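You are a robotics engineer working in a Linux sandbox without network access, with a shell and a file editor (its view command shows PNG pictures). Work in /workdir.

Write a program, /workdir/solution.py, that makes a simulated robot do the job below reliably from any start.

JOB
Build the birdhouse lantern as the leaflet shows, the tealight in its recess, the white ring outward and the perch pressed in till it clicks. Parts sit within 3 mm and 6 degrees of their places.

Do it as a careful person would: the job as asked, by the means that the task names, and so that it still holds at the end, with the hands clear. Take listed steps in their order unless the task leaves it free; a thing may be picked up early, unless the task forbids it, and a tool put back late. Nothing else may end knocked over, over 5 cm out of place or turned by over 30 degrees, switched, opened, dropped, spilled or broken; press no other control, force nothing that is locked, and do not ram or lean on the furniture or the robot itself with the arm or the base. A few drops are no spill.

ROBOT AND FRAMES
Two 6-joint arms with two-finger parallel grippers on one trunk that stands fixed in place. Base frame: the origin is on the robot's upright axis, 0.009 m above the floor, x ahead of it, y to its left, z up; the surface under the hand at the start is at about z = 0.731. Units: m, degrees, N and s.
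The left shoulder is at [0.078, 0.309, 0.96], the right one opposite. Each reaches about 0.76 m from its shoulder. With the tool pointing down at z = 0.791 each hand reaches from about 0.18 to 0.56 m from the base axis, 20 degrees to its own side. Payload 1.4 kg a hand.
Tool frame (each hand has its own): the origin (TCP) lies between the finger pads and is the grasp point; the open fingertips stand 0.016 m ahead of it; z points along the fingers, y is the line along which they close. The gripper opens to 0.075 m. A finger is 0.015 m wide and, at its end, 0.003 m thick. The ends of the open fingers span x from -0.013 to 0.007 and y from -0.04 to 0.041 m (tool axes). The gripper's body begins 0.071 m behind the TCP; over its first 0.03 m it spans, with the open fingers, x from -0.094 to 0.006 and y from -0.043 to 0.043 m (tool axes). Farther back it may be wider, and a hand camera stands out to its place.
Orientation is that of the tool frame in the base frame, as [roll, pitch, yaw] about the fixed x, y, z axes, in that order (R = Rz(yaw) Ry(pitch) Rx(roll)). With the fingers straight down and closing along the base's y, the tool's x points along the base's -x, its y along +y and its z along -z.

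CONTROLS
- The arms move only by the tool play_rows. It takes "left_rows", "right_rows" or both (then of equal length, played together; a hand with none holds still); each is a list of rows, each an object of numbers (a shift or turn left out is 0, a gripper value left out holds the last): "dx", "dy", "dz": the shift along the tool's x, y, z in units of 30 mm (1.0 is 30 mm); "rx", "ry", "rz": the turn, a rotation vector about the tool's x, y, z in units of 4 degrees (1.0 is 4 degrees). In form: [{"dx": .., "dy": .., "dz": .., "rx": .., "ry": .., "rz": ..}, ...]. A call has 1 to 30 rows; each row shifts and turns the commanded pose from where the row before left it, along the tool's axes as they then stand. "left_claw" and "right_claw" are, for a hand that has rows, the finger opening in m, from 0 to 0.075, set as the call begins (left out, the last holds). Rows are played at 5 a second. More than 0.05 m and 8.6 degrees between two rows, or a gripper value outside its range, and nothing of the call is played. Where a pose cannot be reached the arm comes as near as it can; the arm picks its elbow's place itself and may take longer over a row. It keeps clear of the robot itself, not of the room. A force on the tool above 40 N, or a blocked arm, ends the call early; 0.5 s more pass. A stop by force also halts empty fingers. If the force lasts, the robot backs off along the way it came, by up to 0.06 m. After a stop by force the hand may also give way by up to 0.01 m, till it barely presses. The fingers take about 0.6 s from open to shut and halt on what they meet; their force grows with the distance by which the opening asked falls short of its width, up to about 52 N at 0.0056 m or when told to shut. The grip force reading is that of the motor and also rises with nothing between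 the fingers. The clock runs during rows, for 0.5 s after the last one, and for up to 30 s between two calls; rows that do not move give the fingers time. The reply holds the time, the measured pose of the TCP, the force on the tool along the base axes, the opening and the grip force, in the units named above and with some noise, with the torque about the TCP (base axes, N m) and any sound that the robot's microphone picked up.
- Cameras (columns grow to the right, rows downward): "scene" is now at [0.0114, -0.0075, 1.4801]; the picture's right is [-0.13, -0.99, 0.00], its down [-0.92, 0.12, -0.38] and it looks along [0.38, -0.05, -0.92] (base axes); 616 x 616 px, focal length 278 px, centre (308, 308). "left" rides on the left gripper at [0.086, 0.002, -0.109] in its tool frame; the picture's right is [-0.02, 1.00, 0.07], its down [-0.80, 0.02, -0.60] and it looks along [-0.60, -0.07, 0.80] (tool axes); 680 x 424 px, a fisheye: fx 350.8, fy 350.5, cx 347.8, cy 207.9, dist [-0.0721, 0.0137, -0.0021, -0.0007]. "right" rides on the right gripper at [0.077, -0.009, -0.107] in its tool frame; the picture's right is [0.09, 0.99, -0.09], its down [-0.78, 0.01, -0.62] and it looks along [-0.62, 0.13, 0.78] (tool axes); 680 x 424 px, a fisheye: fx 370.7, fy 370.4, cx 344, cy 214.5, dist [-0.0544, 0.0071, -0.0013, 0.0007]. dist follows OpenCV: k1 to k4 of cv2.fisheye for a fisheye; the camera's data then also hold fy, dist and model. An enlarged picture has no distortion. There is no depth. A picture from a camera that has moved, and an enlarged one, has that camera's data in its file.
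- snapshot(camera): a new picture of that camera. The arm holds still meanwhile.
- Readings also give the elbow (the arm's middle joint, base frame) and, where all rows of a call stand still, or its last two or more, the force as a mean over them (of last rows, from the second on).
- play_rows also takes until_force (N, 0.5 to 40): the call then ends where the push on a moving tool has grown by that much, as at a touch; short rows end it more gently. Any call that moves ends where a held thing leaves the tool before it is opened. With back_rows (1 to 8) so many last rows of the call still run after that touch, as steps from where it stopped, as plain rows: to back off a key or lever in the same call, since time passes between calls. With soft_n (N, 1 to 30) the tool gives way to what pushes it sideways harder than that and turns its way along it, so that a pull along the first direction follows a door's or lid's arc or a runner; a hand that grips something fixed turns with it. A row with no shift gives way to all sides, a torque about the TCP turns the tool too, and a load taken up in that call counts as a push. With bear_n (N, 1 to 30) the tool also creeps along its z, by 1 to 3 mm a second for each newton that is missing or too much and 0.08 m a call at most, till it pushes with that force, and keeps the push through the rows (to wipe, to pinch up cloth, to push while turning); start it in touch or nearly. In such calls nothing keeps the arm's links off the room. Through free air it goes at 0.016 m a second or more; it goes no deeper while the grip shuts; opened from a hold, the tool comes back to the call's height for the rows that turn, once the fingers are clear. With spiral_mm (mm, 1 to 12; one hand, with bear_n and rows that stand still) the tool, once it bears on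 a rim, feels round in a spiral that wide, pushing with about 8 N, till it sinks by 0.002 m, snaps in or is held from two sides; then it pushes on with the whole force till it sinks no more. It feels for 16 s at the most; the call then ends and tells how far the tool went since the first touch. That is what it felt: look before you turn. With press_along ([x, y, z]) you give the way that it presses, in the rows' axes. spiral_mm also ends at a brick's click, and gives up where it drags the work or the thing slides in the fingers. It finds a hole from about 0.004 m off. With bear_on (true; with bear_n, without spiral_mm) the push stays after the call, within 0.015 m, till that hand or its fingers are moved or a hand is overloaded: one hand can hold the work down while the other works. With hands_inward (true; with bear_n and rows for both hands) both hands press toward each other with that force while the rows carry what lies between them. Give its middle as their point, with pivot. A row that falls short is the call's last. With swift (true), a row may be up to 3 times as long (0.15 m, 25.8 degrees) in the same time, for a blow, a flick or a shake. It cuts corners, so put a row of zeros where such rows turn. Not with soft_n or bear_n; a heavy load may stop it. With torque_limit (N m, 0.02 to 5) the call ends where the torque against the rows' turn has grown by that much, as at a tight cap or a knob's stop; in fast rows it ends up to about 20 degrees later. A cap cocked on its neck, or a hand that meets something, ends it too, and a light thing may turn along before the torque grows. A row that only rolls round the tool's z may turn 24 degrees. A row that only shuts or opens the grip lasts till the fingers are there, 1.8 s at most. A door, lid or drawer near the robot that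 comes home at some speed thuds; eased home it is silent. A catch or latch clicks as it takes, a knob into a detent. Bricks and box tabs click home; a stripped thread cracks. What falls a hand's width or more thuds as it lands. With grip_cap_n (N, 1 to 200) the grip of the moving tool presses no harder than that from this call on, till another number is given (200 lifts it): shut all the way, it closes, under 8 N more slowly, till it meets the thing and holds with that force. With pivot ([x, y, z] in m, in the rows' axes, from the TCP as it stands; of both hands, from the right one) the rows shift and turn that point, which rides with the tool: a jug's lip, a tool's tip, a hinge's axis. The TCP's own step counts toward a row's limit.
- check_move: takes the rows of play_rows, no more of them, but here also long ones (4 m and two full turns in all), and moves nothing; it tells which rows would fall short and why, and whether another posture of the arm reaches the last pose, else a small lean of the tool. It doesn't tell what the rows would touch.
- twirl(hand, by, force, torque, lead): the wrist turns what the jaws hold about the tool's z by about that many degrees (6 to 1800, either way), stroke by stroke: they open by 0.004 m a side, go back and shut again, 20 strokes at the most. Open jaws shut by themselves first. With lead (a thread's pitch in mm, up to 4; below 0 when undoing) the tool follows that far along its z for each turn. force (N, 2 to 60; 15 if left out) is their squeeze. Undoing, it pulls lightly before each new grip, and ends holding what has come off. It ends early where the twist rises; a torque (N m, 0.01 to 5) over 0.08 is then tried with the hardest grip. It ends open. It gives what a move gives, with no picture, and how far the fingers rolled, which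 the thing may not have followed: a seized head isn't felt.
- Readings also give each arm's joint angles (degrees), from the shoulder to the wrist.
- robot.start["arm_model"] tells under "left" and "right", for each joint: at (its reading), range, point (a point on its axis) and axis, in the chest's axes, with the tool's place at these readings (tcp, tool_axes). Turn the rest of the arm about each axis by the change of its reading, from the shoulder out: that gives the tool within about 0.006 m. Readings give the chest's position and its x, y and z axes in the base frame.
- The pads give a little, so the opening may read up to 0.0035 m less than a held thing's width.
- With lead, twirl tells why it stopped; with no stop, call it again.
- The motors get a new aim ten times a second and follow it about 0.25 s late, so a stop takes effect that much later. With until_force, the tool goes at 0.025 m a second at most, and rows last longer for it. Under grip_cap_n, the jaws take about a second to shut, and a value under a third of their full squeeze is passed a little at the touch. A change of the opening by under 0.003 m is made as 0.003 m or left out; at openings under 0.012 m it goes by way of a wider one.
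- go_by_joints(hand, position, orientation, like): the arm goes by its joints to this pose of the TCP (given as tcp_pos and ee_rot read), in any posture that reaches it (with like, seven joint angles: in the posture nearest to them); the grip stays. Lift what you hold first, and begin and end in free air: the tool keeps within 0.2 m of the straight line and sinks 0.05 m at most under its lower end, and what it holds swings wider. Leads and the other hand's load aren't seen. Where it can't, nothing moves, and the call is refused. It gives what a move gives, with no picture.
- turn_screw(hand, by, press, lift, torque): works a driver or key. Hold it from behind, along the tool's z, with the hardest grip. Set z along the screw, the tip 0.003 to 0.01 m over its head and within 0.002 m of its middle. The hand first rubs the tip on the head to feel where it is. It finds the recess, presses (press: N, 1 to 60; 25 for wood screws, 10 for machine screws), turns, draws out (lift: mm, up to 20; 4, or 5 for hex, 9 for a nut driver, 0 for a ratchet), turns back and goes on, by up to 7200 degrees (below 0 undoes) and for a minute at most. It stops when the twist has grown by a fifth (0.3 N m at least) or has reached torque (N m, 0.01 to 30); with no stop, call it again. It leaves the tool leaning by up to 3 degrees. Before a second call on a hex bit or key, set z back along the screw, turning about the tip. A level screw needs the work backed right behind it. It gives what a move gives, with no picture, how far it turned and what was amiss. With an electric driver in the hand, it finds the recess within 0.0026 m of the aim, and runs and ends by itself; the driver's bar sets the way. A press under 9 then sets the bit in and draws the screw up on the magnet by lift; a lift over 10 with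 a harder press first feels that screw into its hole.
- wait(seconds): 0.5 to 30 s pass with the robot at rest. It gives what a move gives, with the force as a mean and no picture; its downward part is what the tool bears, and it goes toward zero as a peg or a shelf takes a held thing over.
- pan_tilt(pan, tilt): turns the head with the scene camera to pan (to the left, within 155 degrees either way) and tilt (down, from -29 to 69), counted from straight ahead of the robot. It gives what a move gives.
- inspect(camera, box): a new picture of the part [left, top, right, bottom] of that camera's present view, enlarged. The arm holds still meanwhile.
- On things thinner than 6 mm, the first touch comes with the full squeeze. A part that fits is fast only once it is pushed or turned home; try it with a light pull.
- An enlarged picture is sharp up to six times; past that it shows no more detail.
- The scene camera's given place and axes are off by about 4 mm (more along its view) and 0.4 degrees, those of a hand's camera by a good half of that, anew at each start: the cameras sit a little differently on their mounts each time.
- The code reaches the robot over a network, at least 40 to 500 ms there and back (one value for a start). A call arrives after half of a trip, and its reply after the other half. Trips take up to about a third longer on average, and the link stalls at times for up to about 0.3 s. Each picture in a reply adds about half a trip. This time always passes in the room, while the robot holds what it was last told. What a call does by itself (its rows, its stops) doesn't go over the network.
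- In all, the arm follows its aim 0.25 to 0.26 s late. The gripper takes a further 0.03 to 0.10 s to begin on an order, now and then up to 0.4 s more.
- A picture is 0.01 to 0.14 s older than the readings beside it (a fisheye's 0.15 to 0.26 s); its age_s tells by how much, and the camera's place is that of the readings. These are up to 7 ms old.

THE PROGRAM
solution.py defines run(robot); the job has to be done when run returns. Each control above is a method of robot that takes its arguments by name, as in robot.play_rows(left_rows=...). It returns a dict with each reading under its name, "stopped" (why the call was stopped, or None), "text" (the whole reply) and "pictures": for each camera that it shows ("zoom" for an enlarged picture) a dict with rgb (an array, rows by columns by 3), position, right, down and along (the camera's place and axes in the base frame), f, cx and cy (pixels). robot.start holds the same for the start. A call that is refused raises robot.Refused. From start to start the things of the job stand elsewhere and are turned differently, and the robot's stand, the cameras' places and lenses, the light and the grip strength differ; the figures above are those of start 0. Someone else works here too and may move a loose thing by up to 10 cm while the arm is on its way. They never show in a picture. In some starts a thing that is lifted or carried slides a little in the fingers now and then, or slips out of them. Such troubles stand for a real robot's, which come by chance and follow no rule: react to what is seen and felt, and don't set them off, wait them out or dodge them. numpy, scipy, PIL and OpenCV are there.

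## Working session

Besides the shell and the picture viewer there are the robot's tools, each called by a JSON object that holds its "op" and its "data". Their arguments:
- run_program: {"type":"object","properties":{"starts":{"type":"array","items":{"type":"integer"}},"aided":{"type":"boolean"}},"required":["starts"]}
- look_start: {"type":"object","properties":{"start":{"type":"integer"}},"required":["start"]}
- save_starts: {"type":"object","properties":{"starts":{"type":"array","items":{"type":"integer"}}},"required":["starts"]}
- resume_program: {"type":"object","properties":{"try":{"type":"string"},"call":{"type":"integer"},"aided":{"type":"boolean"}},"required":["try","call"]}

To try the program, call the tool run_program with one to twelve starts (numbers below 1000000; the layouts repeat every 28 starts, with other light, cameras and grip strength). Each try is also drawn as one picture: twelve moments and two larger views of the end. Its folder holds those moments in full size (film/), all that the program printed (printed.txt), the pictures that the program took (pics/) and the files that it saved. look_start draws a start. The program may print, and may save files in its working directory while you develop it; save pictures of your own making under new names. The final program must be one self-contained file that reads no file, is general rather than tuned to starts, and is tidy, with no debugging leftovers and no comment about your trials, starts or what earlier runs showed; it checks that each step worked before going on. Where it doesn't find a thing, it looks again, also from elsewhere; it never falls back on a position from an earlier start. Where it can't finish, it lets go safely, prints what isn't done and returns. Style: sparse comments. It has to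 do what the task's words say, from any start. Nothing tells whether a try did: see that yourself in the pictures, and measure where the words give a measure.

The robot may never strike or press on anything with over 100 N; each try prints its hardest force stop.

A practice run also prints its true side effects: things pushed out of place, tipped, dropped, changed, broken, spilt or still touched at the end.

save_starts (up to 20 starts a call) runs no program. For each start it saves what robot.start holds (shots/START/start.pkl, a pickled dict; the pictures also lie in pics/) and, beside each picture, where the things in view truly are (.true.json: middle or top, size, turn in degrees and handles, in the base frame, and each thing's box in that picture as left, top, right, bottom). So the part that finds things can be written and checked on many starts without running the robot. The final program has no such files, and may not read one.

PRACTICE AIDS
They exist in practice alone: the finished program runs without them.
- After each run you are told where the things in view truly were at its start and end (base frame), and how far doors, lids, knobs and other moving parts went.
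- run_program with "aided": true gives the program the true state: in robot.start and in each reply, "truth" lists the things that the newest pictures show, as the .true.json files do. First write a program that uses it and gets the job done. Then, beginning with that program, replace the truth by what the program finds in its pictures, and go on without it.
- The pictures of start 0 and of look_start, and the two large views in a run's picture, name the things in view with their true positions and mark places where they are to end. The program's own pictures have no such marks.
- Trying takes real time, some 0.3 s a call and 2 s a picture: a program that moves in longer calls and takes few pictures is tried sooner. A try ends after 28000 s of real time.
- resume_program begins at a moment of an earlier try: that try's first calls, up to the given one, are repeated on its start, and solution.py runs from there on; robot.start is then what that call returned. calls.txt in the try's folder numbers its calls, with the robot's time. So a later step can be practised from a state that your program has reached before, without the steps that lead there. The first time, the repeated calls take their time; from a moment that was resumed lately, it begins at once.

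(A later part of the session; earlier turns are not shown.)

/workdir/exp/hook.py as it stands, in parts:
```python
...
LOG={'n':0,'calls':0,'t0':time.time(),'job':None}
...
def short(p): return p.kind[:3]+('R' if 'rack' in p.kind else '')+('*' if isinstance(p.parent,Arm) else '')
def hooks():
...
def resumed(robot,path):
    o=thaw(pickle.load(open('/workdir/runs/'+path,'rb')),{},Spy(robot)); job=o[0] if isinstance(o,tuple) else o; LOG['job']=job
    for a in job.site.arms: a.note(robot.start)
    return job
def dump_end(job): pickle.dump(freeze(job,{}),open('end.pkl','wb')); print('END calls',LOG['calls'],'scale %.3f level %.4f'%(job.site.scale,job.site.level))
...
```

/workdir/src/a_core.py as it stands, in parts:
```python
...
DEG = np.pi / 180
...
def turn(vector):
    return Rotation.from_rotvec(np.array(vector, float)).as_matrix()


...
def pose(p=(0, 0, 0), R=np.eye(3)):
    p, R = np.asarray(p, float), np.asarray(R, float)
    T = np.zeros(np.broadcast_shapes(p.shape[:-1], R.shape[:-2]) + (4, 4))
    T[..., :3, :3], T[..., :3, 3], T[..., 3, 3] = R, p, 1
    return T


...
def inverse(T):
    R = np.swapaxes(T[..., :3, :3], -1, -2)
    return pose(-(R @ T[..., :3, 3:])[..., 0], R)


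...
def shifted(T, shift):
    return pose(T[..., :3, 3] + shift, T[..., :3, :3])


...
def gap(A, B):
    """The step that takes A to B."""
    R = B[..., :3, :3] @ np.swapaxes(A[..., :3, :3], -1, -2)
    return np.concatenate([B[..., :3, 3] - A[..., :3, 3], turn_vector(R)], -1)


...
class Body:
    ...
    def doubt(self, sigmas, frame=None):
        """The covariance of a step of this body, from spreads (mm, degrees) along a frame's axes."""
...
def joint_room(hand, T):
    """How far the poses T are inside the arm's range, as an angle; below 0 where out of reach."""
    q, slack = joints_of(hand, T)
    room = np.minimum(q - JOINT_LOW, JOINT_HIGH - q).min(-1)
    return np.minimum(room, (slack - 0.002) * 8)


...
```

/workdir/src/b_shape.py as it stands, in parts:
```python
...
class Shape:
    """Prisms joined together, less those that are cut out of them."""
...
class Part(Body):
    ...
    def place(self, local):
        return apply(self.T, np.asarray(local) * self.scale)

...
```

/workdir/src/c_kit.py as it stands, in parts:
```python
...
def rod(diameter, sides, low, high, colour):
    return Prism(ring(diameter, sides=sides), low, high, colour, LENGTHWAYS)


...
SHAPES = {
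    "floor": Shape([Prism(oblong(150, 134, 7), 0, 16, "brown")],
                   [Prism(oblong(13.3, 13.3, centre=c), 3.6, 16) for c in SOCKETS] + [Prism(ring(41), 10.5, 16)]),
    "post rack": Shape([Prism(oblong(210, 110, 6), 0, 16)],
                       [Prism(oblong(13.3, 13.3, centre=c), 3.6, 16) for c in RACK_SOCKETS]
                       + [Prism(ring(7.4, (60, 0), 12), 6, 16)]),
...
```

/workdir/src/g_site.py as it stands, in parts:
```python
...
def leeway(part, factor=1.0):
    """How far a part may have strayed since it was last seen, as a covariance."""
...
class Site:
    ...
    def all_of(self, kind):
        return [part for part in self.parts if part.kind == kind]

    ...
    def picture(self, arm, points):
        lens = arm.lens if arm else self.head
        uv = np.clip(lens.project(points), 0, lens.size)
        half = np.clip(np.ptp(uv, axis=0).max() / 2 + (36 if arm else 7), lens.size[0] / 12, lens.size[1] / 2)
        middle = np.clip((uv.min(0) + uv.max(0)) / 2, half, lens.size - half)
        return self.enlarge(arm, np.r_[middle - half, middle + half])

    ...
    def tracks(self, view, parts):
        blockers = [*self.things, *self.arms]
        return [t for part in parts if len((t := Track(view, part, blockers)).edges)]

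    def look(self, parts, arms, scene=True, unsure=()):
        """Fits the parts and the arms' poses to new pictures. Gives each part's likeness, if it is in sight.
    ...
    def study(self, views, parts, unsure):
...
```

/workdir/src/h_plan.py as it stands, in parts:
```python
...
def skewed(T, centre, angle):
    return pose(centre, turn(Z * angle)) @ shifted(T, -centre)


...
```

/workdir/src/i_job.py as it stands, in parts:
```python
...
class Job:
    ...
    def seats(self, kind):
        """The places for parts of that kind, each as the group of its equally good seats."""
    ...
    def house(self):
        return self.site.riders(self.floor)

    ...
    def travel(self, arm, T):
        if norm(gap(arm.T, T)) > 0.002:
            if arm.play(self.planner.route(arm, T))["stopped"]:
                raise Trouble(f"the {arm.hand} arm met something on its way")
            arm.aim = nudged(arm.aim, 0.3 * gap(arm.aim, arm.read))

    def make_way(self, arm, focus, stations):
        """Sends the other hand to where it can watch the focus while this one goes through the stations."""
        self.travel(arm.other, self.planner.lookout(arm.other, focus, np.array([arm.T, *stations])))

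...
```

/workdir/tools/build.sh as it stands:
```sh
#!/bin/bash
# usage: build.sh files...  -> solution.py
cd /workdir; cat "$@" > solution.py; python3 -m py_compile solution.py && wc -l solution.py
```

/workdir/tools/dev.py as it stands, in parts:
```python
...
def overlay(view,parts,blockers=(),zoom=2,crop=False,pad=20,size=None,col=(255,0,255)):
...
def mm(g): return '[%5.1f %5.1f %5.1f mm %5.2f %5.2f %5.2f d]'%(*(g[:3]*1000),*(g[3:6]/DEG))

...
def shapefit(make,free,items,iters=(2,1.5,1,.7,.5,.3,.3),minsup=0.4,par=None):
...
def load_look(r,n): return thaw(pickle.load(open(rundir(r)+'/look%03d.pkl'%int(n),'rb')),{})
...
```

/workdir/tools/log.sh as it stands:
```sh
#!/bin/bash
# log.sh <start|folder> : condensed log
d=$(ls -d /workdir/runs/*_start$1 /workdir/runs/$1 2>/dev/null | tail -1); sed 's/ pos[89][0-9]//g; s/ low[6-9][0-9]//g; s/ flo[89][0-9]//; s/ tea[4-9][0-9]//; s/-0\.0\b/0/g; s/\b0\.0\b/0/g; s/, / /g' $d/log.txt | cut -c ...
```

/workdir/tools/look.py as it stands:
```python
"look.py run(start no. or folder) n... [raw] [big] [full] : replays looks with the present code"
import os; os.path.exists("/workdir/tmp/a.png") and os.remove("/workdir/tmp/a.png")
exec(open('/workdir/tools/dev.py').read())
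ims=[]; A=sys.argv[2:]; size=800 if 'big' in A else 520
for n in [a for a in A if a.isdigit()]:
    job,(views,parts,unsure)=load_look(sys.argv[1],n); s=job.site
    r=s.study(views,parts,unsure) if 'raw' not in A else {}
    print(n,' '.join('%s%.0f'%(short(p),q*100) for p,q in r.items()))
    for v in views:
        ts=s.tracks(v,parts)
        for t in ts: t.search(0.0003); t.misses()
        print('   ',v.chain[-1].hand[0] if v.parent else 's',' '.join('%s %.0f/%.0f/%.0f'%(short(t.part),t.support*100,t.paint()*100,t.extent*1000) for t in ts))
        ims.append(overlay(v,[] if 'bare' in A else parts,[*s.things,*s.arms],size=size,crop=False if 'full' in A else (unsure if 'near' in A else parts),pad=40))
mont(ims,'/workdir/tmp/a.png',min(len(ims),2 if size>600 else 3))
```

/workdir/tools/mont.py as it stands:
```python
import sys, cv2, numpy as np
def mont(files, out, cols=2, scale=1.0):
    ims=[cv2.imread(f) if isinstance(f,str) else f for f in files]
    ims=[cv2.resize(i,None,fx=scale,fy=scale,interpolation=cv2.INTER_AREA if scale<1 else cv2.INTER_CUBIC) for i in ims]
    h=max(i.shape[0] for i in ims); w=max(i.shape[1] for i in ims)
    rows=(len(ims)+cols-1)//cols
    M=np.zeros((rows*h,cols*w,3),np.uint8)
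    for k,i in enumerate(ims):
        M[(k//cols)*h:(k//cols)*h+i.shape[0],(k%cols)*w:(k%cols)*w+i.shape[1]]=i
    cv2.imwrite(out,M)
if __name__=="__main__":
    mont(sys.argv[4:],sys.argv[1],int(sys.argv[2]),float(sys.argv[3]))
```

View /workdir/tmp/a.png

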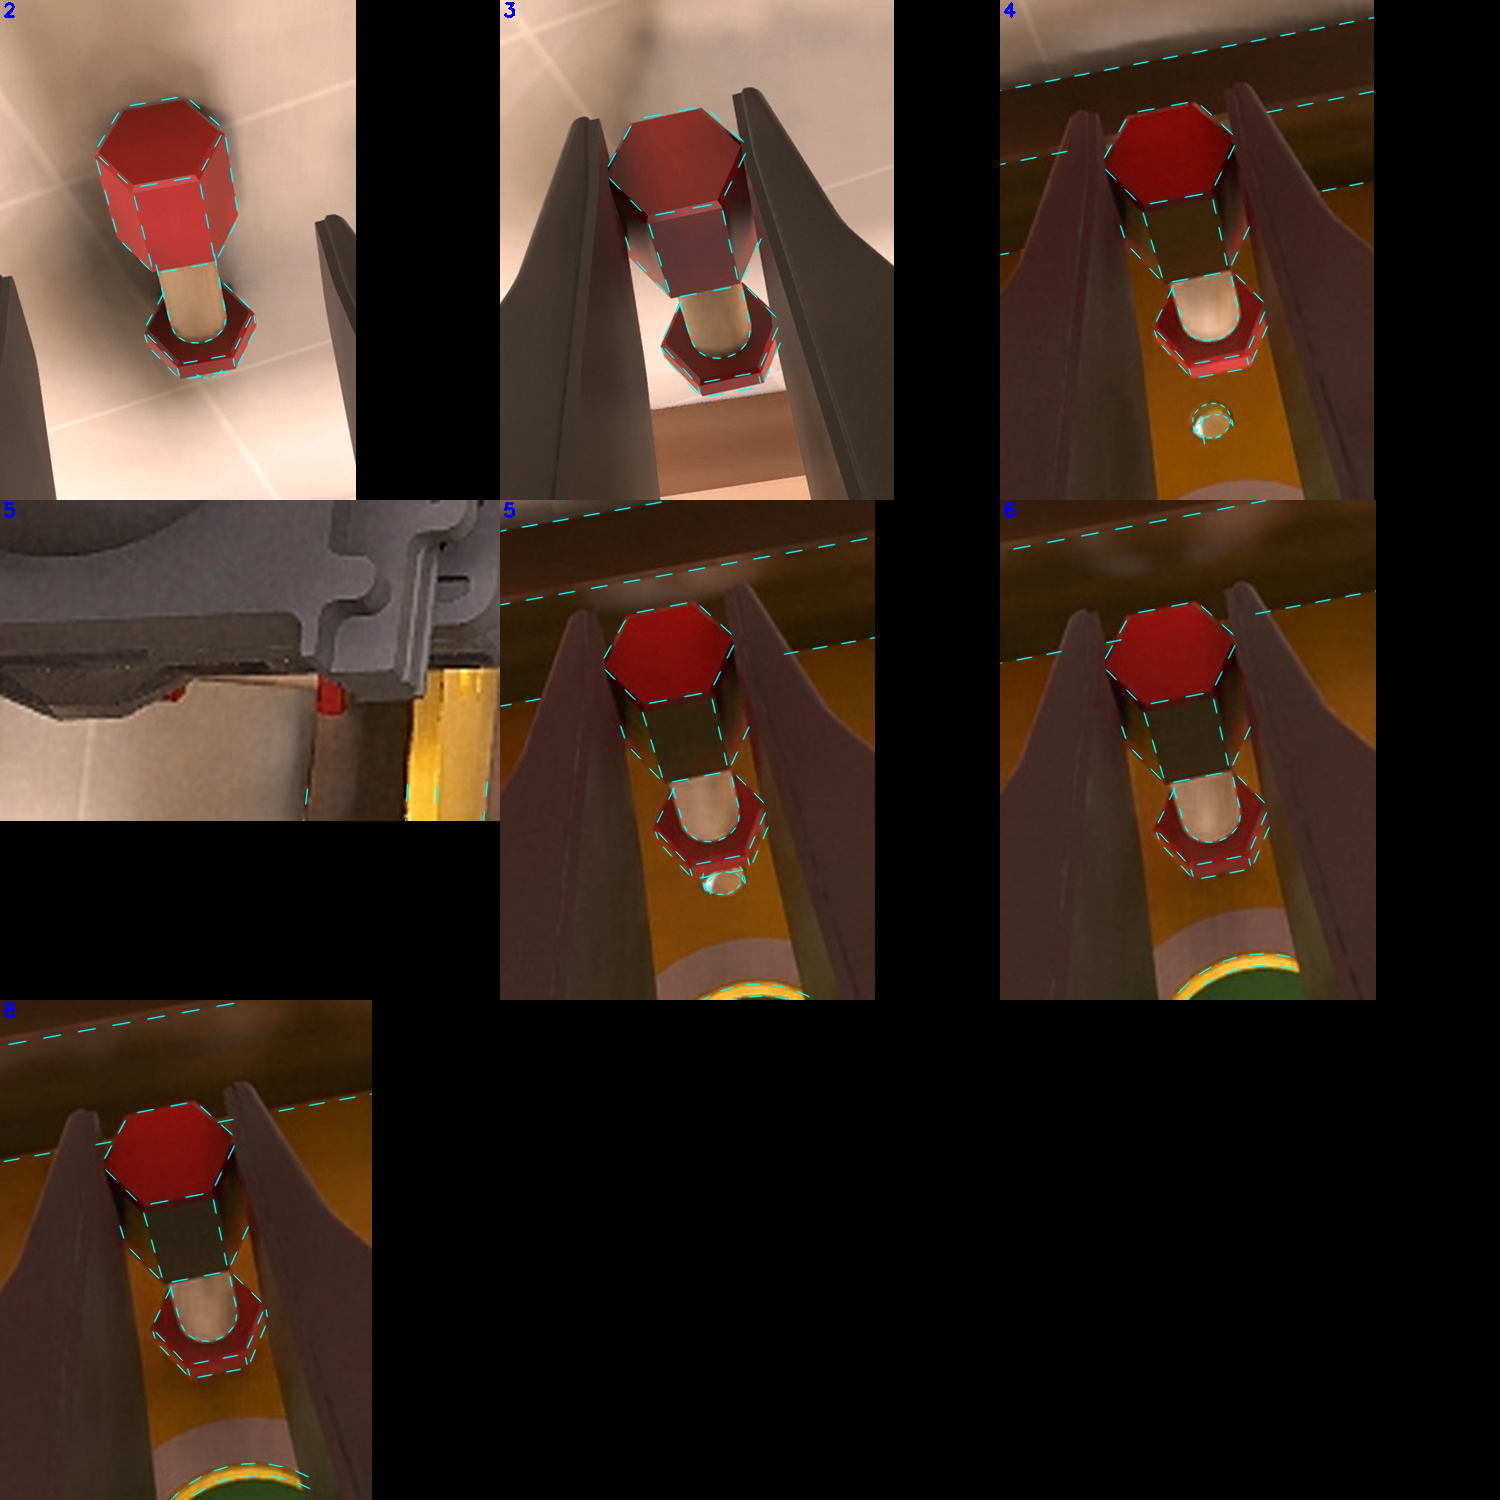

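```bash
cd /workdir && cat > exp/t2.py <<'E'

def run(robot):
    hooks(); job=resumed(robot,'027_start19/look004.pkl'); LOG['calls']=401; a,b=job.site.arms; p=a.load; s=job.site
    try:
        seat=job.seats('perch')[0][0]; R=min((g for g in job.seats('perch')[0]),key=lambda g:(g.T@inverse(p.seat))[2,2]).T[:3,:3]
        for yaw,pos in ((-70,(0.40,0.03,0.80)),(-100,(0.39,0.0,0.85)),(-40,(0.39,0.02,0.80))):
            T=pose(pos,turn(Z*yaw*DEG)@R)@inverse(p.seat); print(joint_room('left',T))
            if joint_room('left',T)<0.05: continue
            job.make_way(a,np.array(pos),[T]); job.travel(a,T)
            s.study([s.picture(c,np.concatenate([q.corners for q in ps])) for ps in ([*job.house(),p],[p]) for c in (None,a,b) if c or len(ps)>1],[*job.house(),p],[p])
    except Exception: print(traceback.format_exc()[-400:])
    dump_end(job)
E
tools/build.sh src/*.py exp/hook.py exp/t2.py; python - <<'E'
import json
for t in json.load(open('/workdir/shots/19/pics/000_scene.true.json'))['things']:
    if t['name'] in('perch','birdhouse floor','wooden bird','roof'): print(t)
E
```

```text
1922 solution.py
{'name': 'birdhouse floor', 'centre': [0.273, 0.034, 0.742], 'size': [0.148, 0.132, 0.016], 'yaw': -177.0, 'tilt': 0, 'foot_top_z': [0.734, 0.749], 'box': [285, 309, 333, 360]}
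{'name': 'roof', 'centre': [0.262, 0.232, 0.771], 'size': [0.15, 0.124, 0.074], 'yaw': 88.0, 'tilt': 0, 'foot_top_z': [0.734, 0.808], 'box': [215, 301, 274, 353]}
{'name': 'wooden bird', 'centre': [0.4, -0.235, 0.758], 'size': [0.05, 0.013, 0.048], 'yaw': 10.0, 'tilt': 0, 'foot_top_z': [0.734, 0.782], 'box': [397, 294, 405, 311]}
{'name': 'perch', 'centre': [0.386, -0.095, 0.741], 'size': [0.016, 0.014, 0.046], 'yaw': -98.0, 'tilt': 90, 'foot_top_z': [0.734, 0.747], 'box': [351, 300, 358, 313]}
```

{"op": "resume_program", "data": {"try": "027_start19", "call": 401}}

```text
start 19: the program ran to its end; ended at 625 s after 7 calls; force stops 0; side effects: bh perch is still touched; picture: runs/028_start19/film.png
truly, at the start (base frame, m): birdhouse floor middle [0.273, 0.034, 0.742], turned -177.0 degrees; corner post middle [0.419, 0.256, 0.783], turned -89.0 degrees; corner post middle [0.483, 0.248, 0.783], turned -1.0 degrees; corner post middle [0.411, 0.197, 0.783], turned 178.0 degrees; corner post middle [0.476, 0.189, 0.783], turned 173.0 degrees; entrance wall middle [0.556, -0.139, 0.8], turned -103.0 degrees; low wall middle [0.494, -0.125, 0.778], turned 77.0 degrees; low wall middle [0.47, -0.233, 0.778], turned 77.0 degrees; gable wall middle [0.531, -0.247, 0.8], turned -103.0 degrees; roof middle [0.262, 0.232, 0.771], turned 88.0 degrees; wooden bird middle [0.4, -0.235, 0.758], turned 10.0 degrees; battery tealight middle [0.447, -0.017, 0.752], turned 122.0 degrees; perch middle [0.386, -0.095, 0.741], turned -98.0 degrees; napkin holder middle [0.366, -0.484, 0.748], turned -85.0 degrees; post rack middle [0.441, 0.174, 0.742], turned -97.0 degrees; warp roller middle [0.296, 0.398, 0.749], turned -17.0 degrees
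truly, at the end (base frame, m): birdhouse floor middle [0.273, 0.033, 0.742], turned -177.0 degrees; corner post middle [0.226, -0.011, 0.783], turned -177.0 degrees; corner post middle [0.32, 0.077, 0.783], turned 3.0 degrees; corner post middle [0.221, 0.072, 0.783], turned 93.0 degrees; corner post middle [0.325, -0.005, 0.783], turned -87.0 degrees; entrance wall middle [0.271, 0.074, 0.811], turned -177.0 degrees; low wall middle [0.322, 0.036, 0.789], turned 93.0 degrees; low wall middle [0.224, 0.03, 0.789], turned 94.0 degrees; gable wall middle [0.276, -0.009, 0.811], turned -177.0 degrees; roof middle [0.262, 0.232, 0.771], turned 88.0 degrees; wooden bird middle [0.4, -0.235, 0.758], turned 10.0 degrees; battery tealight middle [0.273, 0.034, 0.763], turned -52.0 degrees; perch middle [0.502, 0.017, 0.783], turned -137.0 degrees; post rack middle [0.441, 0.174, 0.742], turned -97.0 degrees; leaflet middle [0.707, -0.029, 0.866], turned -84.0 degrees; wall rack middle [0.514, -0.186, 0.743], turned -103.0 degrees
```

```bash
cd /workdir && tools/log.sh 19 | head -90
```

```text
-0.14169247795785012
-0.5582716301667934
0.41504752511232734
  view dropped left
  view dropped right
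 L1 c408 slrlr gab85 ent87 per*83 l[2.7 0.2 2.8 | -0.1 -0.6 0.3] r[1.5 0.6 0.7 | 0.3 -0.5 0] flo[1.4 -0.2 -0.2 | 0 0 0.2] gab[2.8 0 0 | 0.3 0.1 0.5] ent[2.7 0.1 -0.1 | 0 
END calls 408 scale 0.984 level 0.7339
```

```bash
cd /workdir && W=400 tools/log.sh 19 | grep L1; python tools/look.py 19 1 full | cut -c1-200; python tools/mont.py tmp/b.png 1 0.75 tmp/a.png
```

```text
 L1 c408 slrlr gab85 ent87 per*83 l[2.7 0.2 2.8 | -0.1 -0.6 0.3] r[1.5 0.6 0.7 | 0.3 -0.5 0] flo[1.4 -0.2 -0.2 | 0 0 0.2] gab[2.8 0 0 | 0.3 0.1 0.5] ent[2.7 0.1 -0.1 | 0 0.1 -0.3] per*[1.9 0.7 -2.4 | -0.3 0.9 -0.5]
1 flo96 gab86 ent88 low78 low91 pos96 pos92 pos94 pos91 tea66 per*75
    s flo 99/97/694 gab 93/82/219 ent 94/88/317 low 98/69/327 low 96/88/296 pos 99/100/164 pos 93/100/230 pos 96/100/211 pos 94/100/225 tea 97/51/213
    l flo 38/36/90 per* 94/49/173
    r flo 58/85/415 gab 66/52/488 ent 55/47/285 low 79/66/39 low 48/64/10 pos 86/100/255 pos 60/100/23 pos 59/100/111 pos 90/100/296 per* 94/89/193
    l per* 96/82/173
    r per* 90/94/193
```

View /workdir/tmp/b.png

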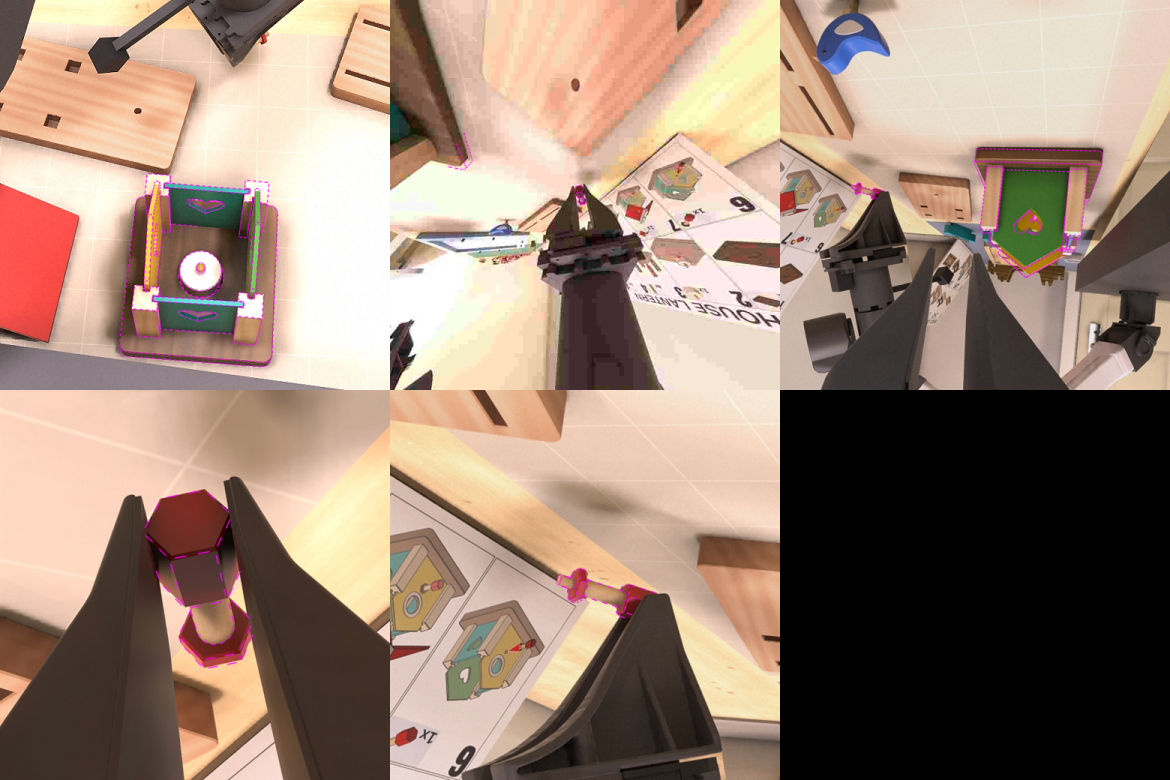

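```bash
cd /workdir && cat > exp/t2.py <<'E'

def run(robot):
    hooks(); job=resumed(robot,'027_start19/look004.pkl'); LOG['calls']=405; a,b=job.site.arms; p=a.load; s=job.site; T0=a.T
    try:
        s.look([*job.house(),p],s.arms,True,[p])
        for d,yaw in (((0,0,0.10),0),((0.06,0.01,0.07),-20),((0.12,0.01,0.03),-40),((0.14,-0.03,0.01),-60)):
            T=shifted(skewed(T0,T0[:3,3],yaw*DEG),np.array(d)); print(joint_room('left',T))
            if joint_room('left',T)<0.05: continue
            job.make_way(a,(T@p.seat)[:3,3],[T]); job.travel(a,T)
            s.study([s.picture(c,np.concatenate([q.corners for q in ps])) for ps in ([*job.house(),p],[p]) for c in (None,a,b) if c or len(ps)>1],[*job.house(),p],[p])
            print([(t['name'],t['centre'],t['tilt'],t['yaw']) for t in robot.snapshot(camera='right')['truth'] if t['name'] in('perch','entrance wall')],p.place((-0.0165,0,0)),s.all_of('entrance wall')[0].middle)
    except Exception: print(traceback.format_exc()[-400:])
    dump_end(job)
E
tools/build.sh src/*.py exp/hook.py exp/t2.py
```

```text
1923 solution.py
```

{"op": "resume_program", "data": {"try": "027_start19", "call": 405, "aided": true}}

```text
start 19: the program ran to its end; ended at 649 s after 25 calls; force stops 0; side effects: bh perch is still touched; picture: runs/029_start19/film.png
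truly, at the start (base frame, m): birdhouse floor middle [0.273, 0.034, 0.742], turned -177.0 degrees; corner post middle [0.419, 0.256, 0.783], turned -89.0 degrees; corner post middle [0.483, 0.248, 0.783], turned -1.0 degrees; corner post middle [0.411, 0.197, 0.783], turned 178.0 degrees; corner post middle [0.476, 0.189, 0.783], turned 173.0 degrees; entrance wall middle [0.556, -0.139, 0.8], turned -103.0 degrees; low wall middle [0.494, -0.125, 0.778], turned 77.0 degrees; low wall middle [0.47, -0.233, 0.778], turned 77.0 degrees; gable wall middle [0.531, -0.247, 0.8], turned -103.0 degrees; roof middle [0.262, 0.232, 0.771], turned 88.0 degrees; wooden bird middle [0.4, -0.235, 0.758], turned 10.0 degrees; battery tealight middle [0.447, -0.017, 0.752], turned 122.0 degrees; perch middle [0.386, -0.095, 0.741], turned -98.0 degrees; napkin holder middle [0.366, -0.484, 0.748], turned -85.0 degrees; post rack middle [0.441, 0.174, 0.742], turned -97.0 degrees; warp roller middle [0.296, 0.398, 0.749], turned -17.0 degrees
truly, at the end (base frame, m): birdhouse floor middle [0.273, 0.033, 0.742], turned -177.0 degrees; corner post middle [0.226, -0.011, 0.783], turned -177.0 degrees; corner post middle [0.32, 0.077, 0.783], turned 3.0 degrees; corner post middle [0.221, 0.072, 0.783], turned 93.0 degrees; corner post middle [0.325, -0.005, 0.783], turned -87.0 degrees; entrance wall middle [0.271, 0.074, 0.811], turned -177.0 degrees; low wall middle [0.322, 0.036, 0.789], turned 93.0 degrees; low wall middle [0.224, 0.03, 0.789], turned 94.0 degrees; gable wall middle [0.276, -0.009, 0.811], turned -177.0 degrees; roof middle [0.262, 0.232, 0.771], turned 88.0 degrees; wooden bird middle [0.4, -0.235, 0.758], turned 10.0 degrees; battery tealight middle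 [0.273, 0.034, 0.763], turned -52.0 degrees; perch middle [0.372, 0.134, 0.822], turned 143.0 degrees; post rack middle [0.441, 0.174, 0.742], turned -97.0 degrees; spring comb middle [0.441, 0.387, 0.75], turned 30.0 degrees; napkin holder middle [0.366, -0.484, 0.748], turned -85.0 degrees
```

```bash
cd /workdir && W=260 tools/log.sh 19 | head -90
```

```text
 L1 c408 slr gab91 ent96 per*78 l[4.0 -1.3 -0.2 | -0.1 -0.9 -0.2] r[-0.2 -0.2 2.3 | 0.5 -0.2 -0.4] per*[-0.5 -0.1 0 | 0.3 -0.3 -0.3]
0.7270443639115536
 L2 c415 slrlr gab89 ent98 per*95 r[-1.1 0.8 1.1 | 0.4 0.3 -0.2] per*[1.9 0.6 -2.5 | 0.3 0.5 -0.2]
[('entrance wall' [0.271 0.074 0.811] 90 -177.0) ('perch' [0.269 0.122 0.891] 89 -177.0)] [0.2693 0.1267 0.8918] [0.2713 0.0785 0.8108]
0.6424448509710452
 L3 c421 slrlr gab89 ent96 per*87 per*[0.3 -0.4 0.2 | 0.6 0.6 0]
[('entrance wall' [0.271 0.074 0.811] 90 -177.0) ('perch' [0.322 0.133 0.861] 89 164.0)] [0.3228 0.1382 0.8614] [0.2716 0.0785 0.8109]
0.19924972937689578
 L4 c427 slrlr gab92 ent97 per*93 per*[-0.5 0.2 0.5 | 0 0.8 0.2]
[('entrance wall' [0.271 0.074 0.811] 90 -177.0) ('perch' [0.372 0.134 0.822] 89 143.0)] [0.373  0.1392 0.8224] [0.2718 0.0785 0.8108]
-0.07972282426222543
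END calls 427 scale 0.984 level 0.7339
```

```bash
cd /workdir && cat > tmp/x.py <<'E'
exec(open('/workdir/tools/dev.py').read())
def make(pd=5,pl=7,cd=16,cl=3.8,sd=8,kd=16,k0=24,k1=40):
    return {"perch": Shape([rod(pd, 12, 0, pl, None), rod(cd, 6, -cl, 0, "red"), rod(sd, 12, -k0, -cl, None), rod(kd, 6, -k1, -k0, "red")])}
items=[]
for n in (2,3,4):
    job,(views,parts,unsure)=load_look('029_start19',n); s=job.site; s.study(views,parts,unsure); B=[*s.things,*s.arms]
    items.append(([(v,p,B) for v in views[1:] for p in parts],{**{a:a.doubt([3,3,3,1,1,1]) for a in s.arms},**{p:leeway(p,3 if p in unsure else 1) for p in parts}}))
    for v in views: print(n,' '.join('%s%.0f'%(short(t.part),t.extent*1000) for t in s.tracks(v,parts)))
par,_=shapefit(make,'',items,(1,.7,.5,.3,.3,.2,.2,.2))
mont([overlay(v,unsure,B,size=600,crop=True,col=(255,255,0)) for v in views[3:]],'tmp/a.png',2)
E
python tmp/x.py | tail -8
```

```text
3 flo202 gab131 ent163 low51 pos145 pos140 per*170
3 gab299 ent204 low18 low13 pos32 pos61 pos150 per*129
4 flo694 gab215 ent312 low328 low317 pos161 pos231 pos211 pos196 tea218 per*111
4 flo446 gab4 ent32 low4 low29 pos132 pos83 pos51 per*179
4 flo412 gab432 ent214 low22 low13 pos217 pos176 pos300 per*180
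4 flo285 ent7 pos106 pos36 pos38 per*179
4 gab238 ent82 low13 pos197 per*180
pd=5.40(0.20) pl=6.83(0.60) cd=16.31(0.12) cl=2.73(0.31) sd=8.02(0.19) kd=16.10(0.13) k0=23.90(0.31) k1=38.70(0.31) [0.94 0.92 0.86]
```

View /workdir/tmp/a.png

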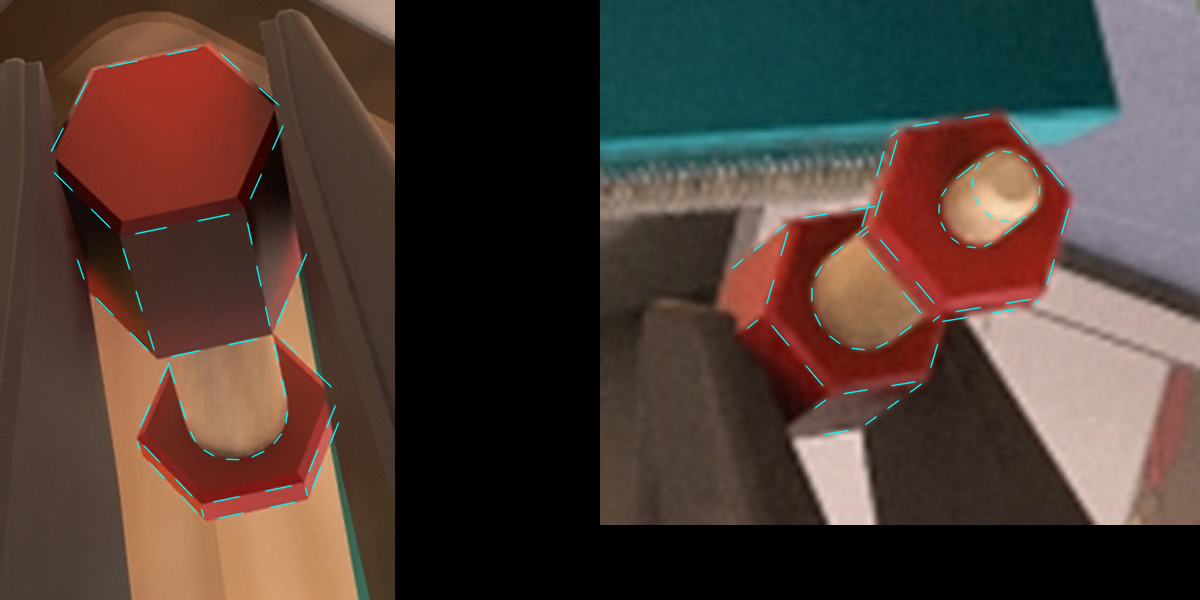

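```bash
cd /workdir && cat > tmp/x.py <<'E'
exec(open('/workdir/tools/dev.py').read())
def make(pd=5.4,pl=7,cd=16,cl=4,sd=8,kd=16,k0=24,k1=40,c1=0.65,c2=0.8):
    return {"perch": Shape([rod(pd, 12, 0, pl-1, None),rod(3.6, 12, pl-1, pl, None), rod(cd, 6, c1-cl, -c1, "red"),rod(cd-2*c1, 6, -cl, 0, "red"), rod(sd, 12, -k0, -cl, None), rod(kd, 6, c2-k1, -c2-k0, "red"),rod(kd-2*c2, 6, -k1, -k0, "red")])}
SHAPES.update(make())
items=[]
for n in (2,3,4):
    job,(views,parts,unsure)=load_look('029_start19',n); s=job.site; s.study(views,parts,unsure); B=[*s.things,*s.arms]
    p=unsure[0]; S=p.seat; s.study([views[1]],parts,unsure); print('mono-stereo',mm(gap(S,p.seat))); s.study([views[3]],[p],unsure); print('mono-stereo',mm(gap(S,p.seat))); s.study(views,parts,unsure)
    items.append(([(v,p,B) for v in views[1:] for p in parts],{**{a:a.doubt([3,3,3,1,1,1]) for a in s.arms},**{p:leeway(p,3 if p in unsure else 1) for p in parts}}))
par,_=shapefit(make,'',items,(.5,.3,.3,.2,.2,.2))
E
python tmp/x.py | tail -8
```

```text
mono-stereo [1.3 0.1 -1.5 | 0.1 0.5 0.1]
mono-stereo [1.6 0.1 -1.8 | 0.3 0.7 0.1]
mono-stereo [0.9 0.1 -1.1 | 0.1 0.1 -0.1]
mono-stereo [1.0 0.1 -1.2 | 0.1 0.2 -0.1]
mono-stereo [0.7 0.1 -1.0 | -0.1 -0.0 0.2]
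mono-stereo [0.9 0.0 -1.1 | -0.0 0.0 0.2]
pd=5.46(0.20) pl=7.45(0.47) cd=16.39(0.11) cl=4.12(0.25) sd=8.27(0.19) kd=16.15(0.12) k0=23.98(0.26) k1=40.25(0.26) c1=0.55(0.08) c2=0.63(0.08) [0.94 0.91 0.86]
```

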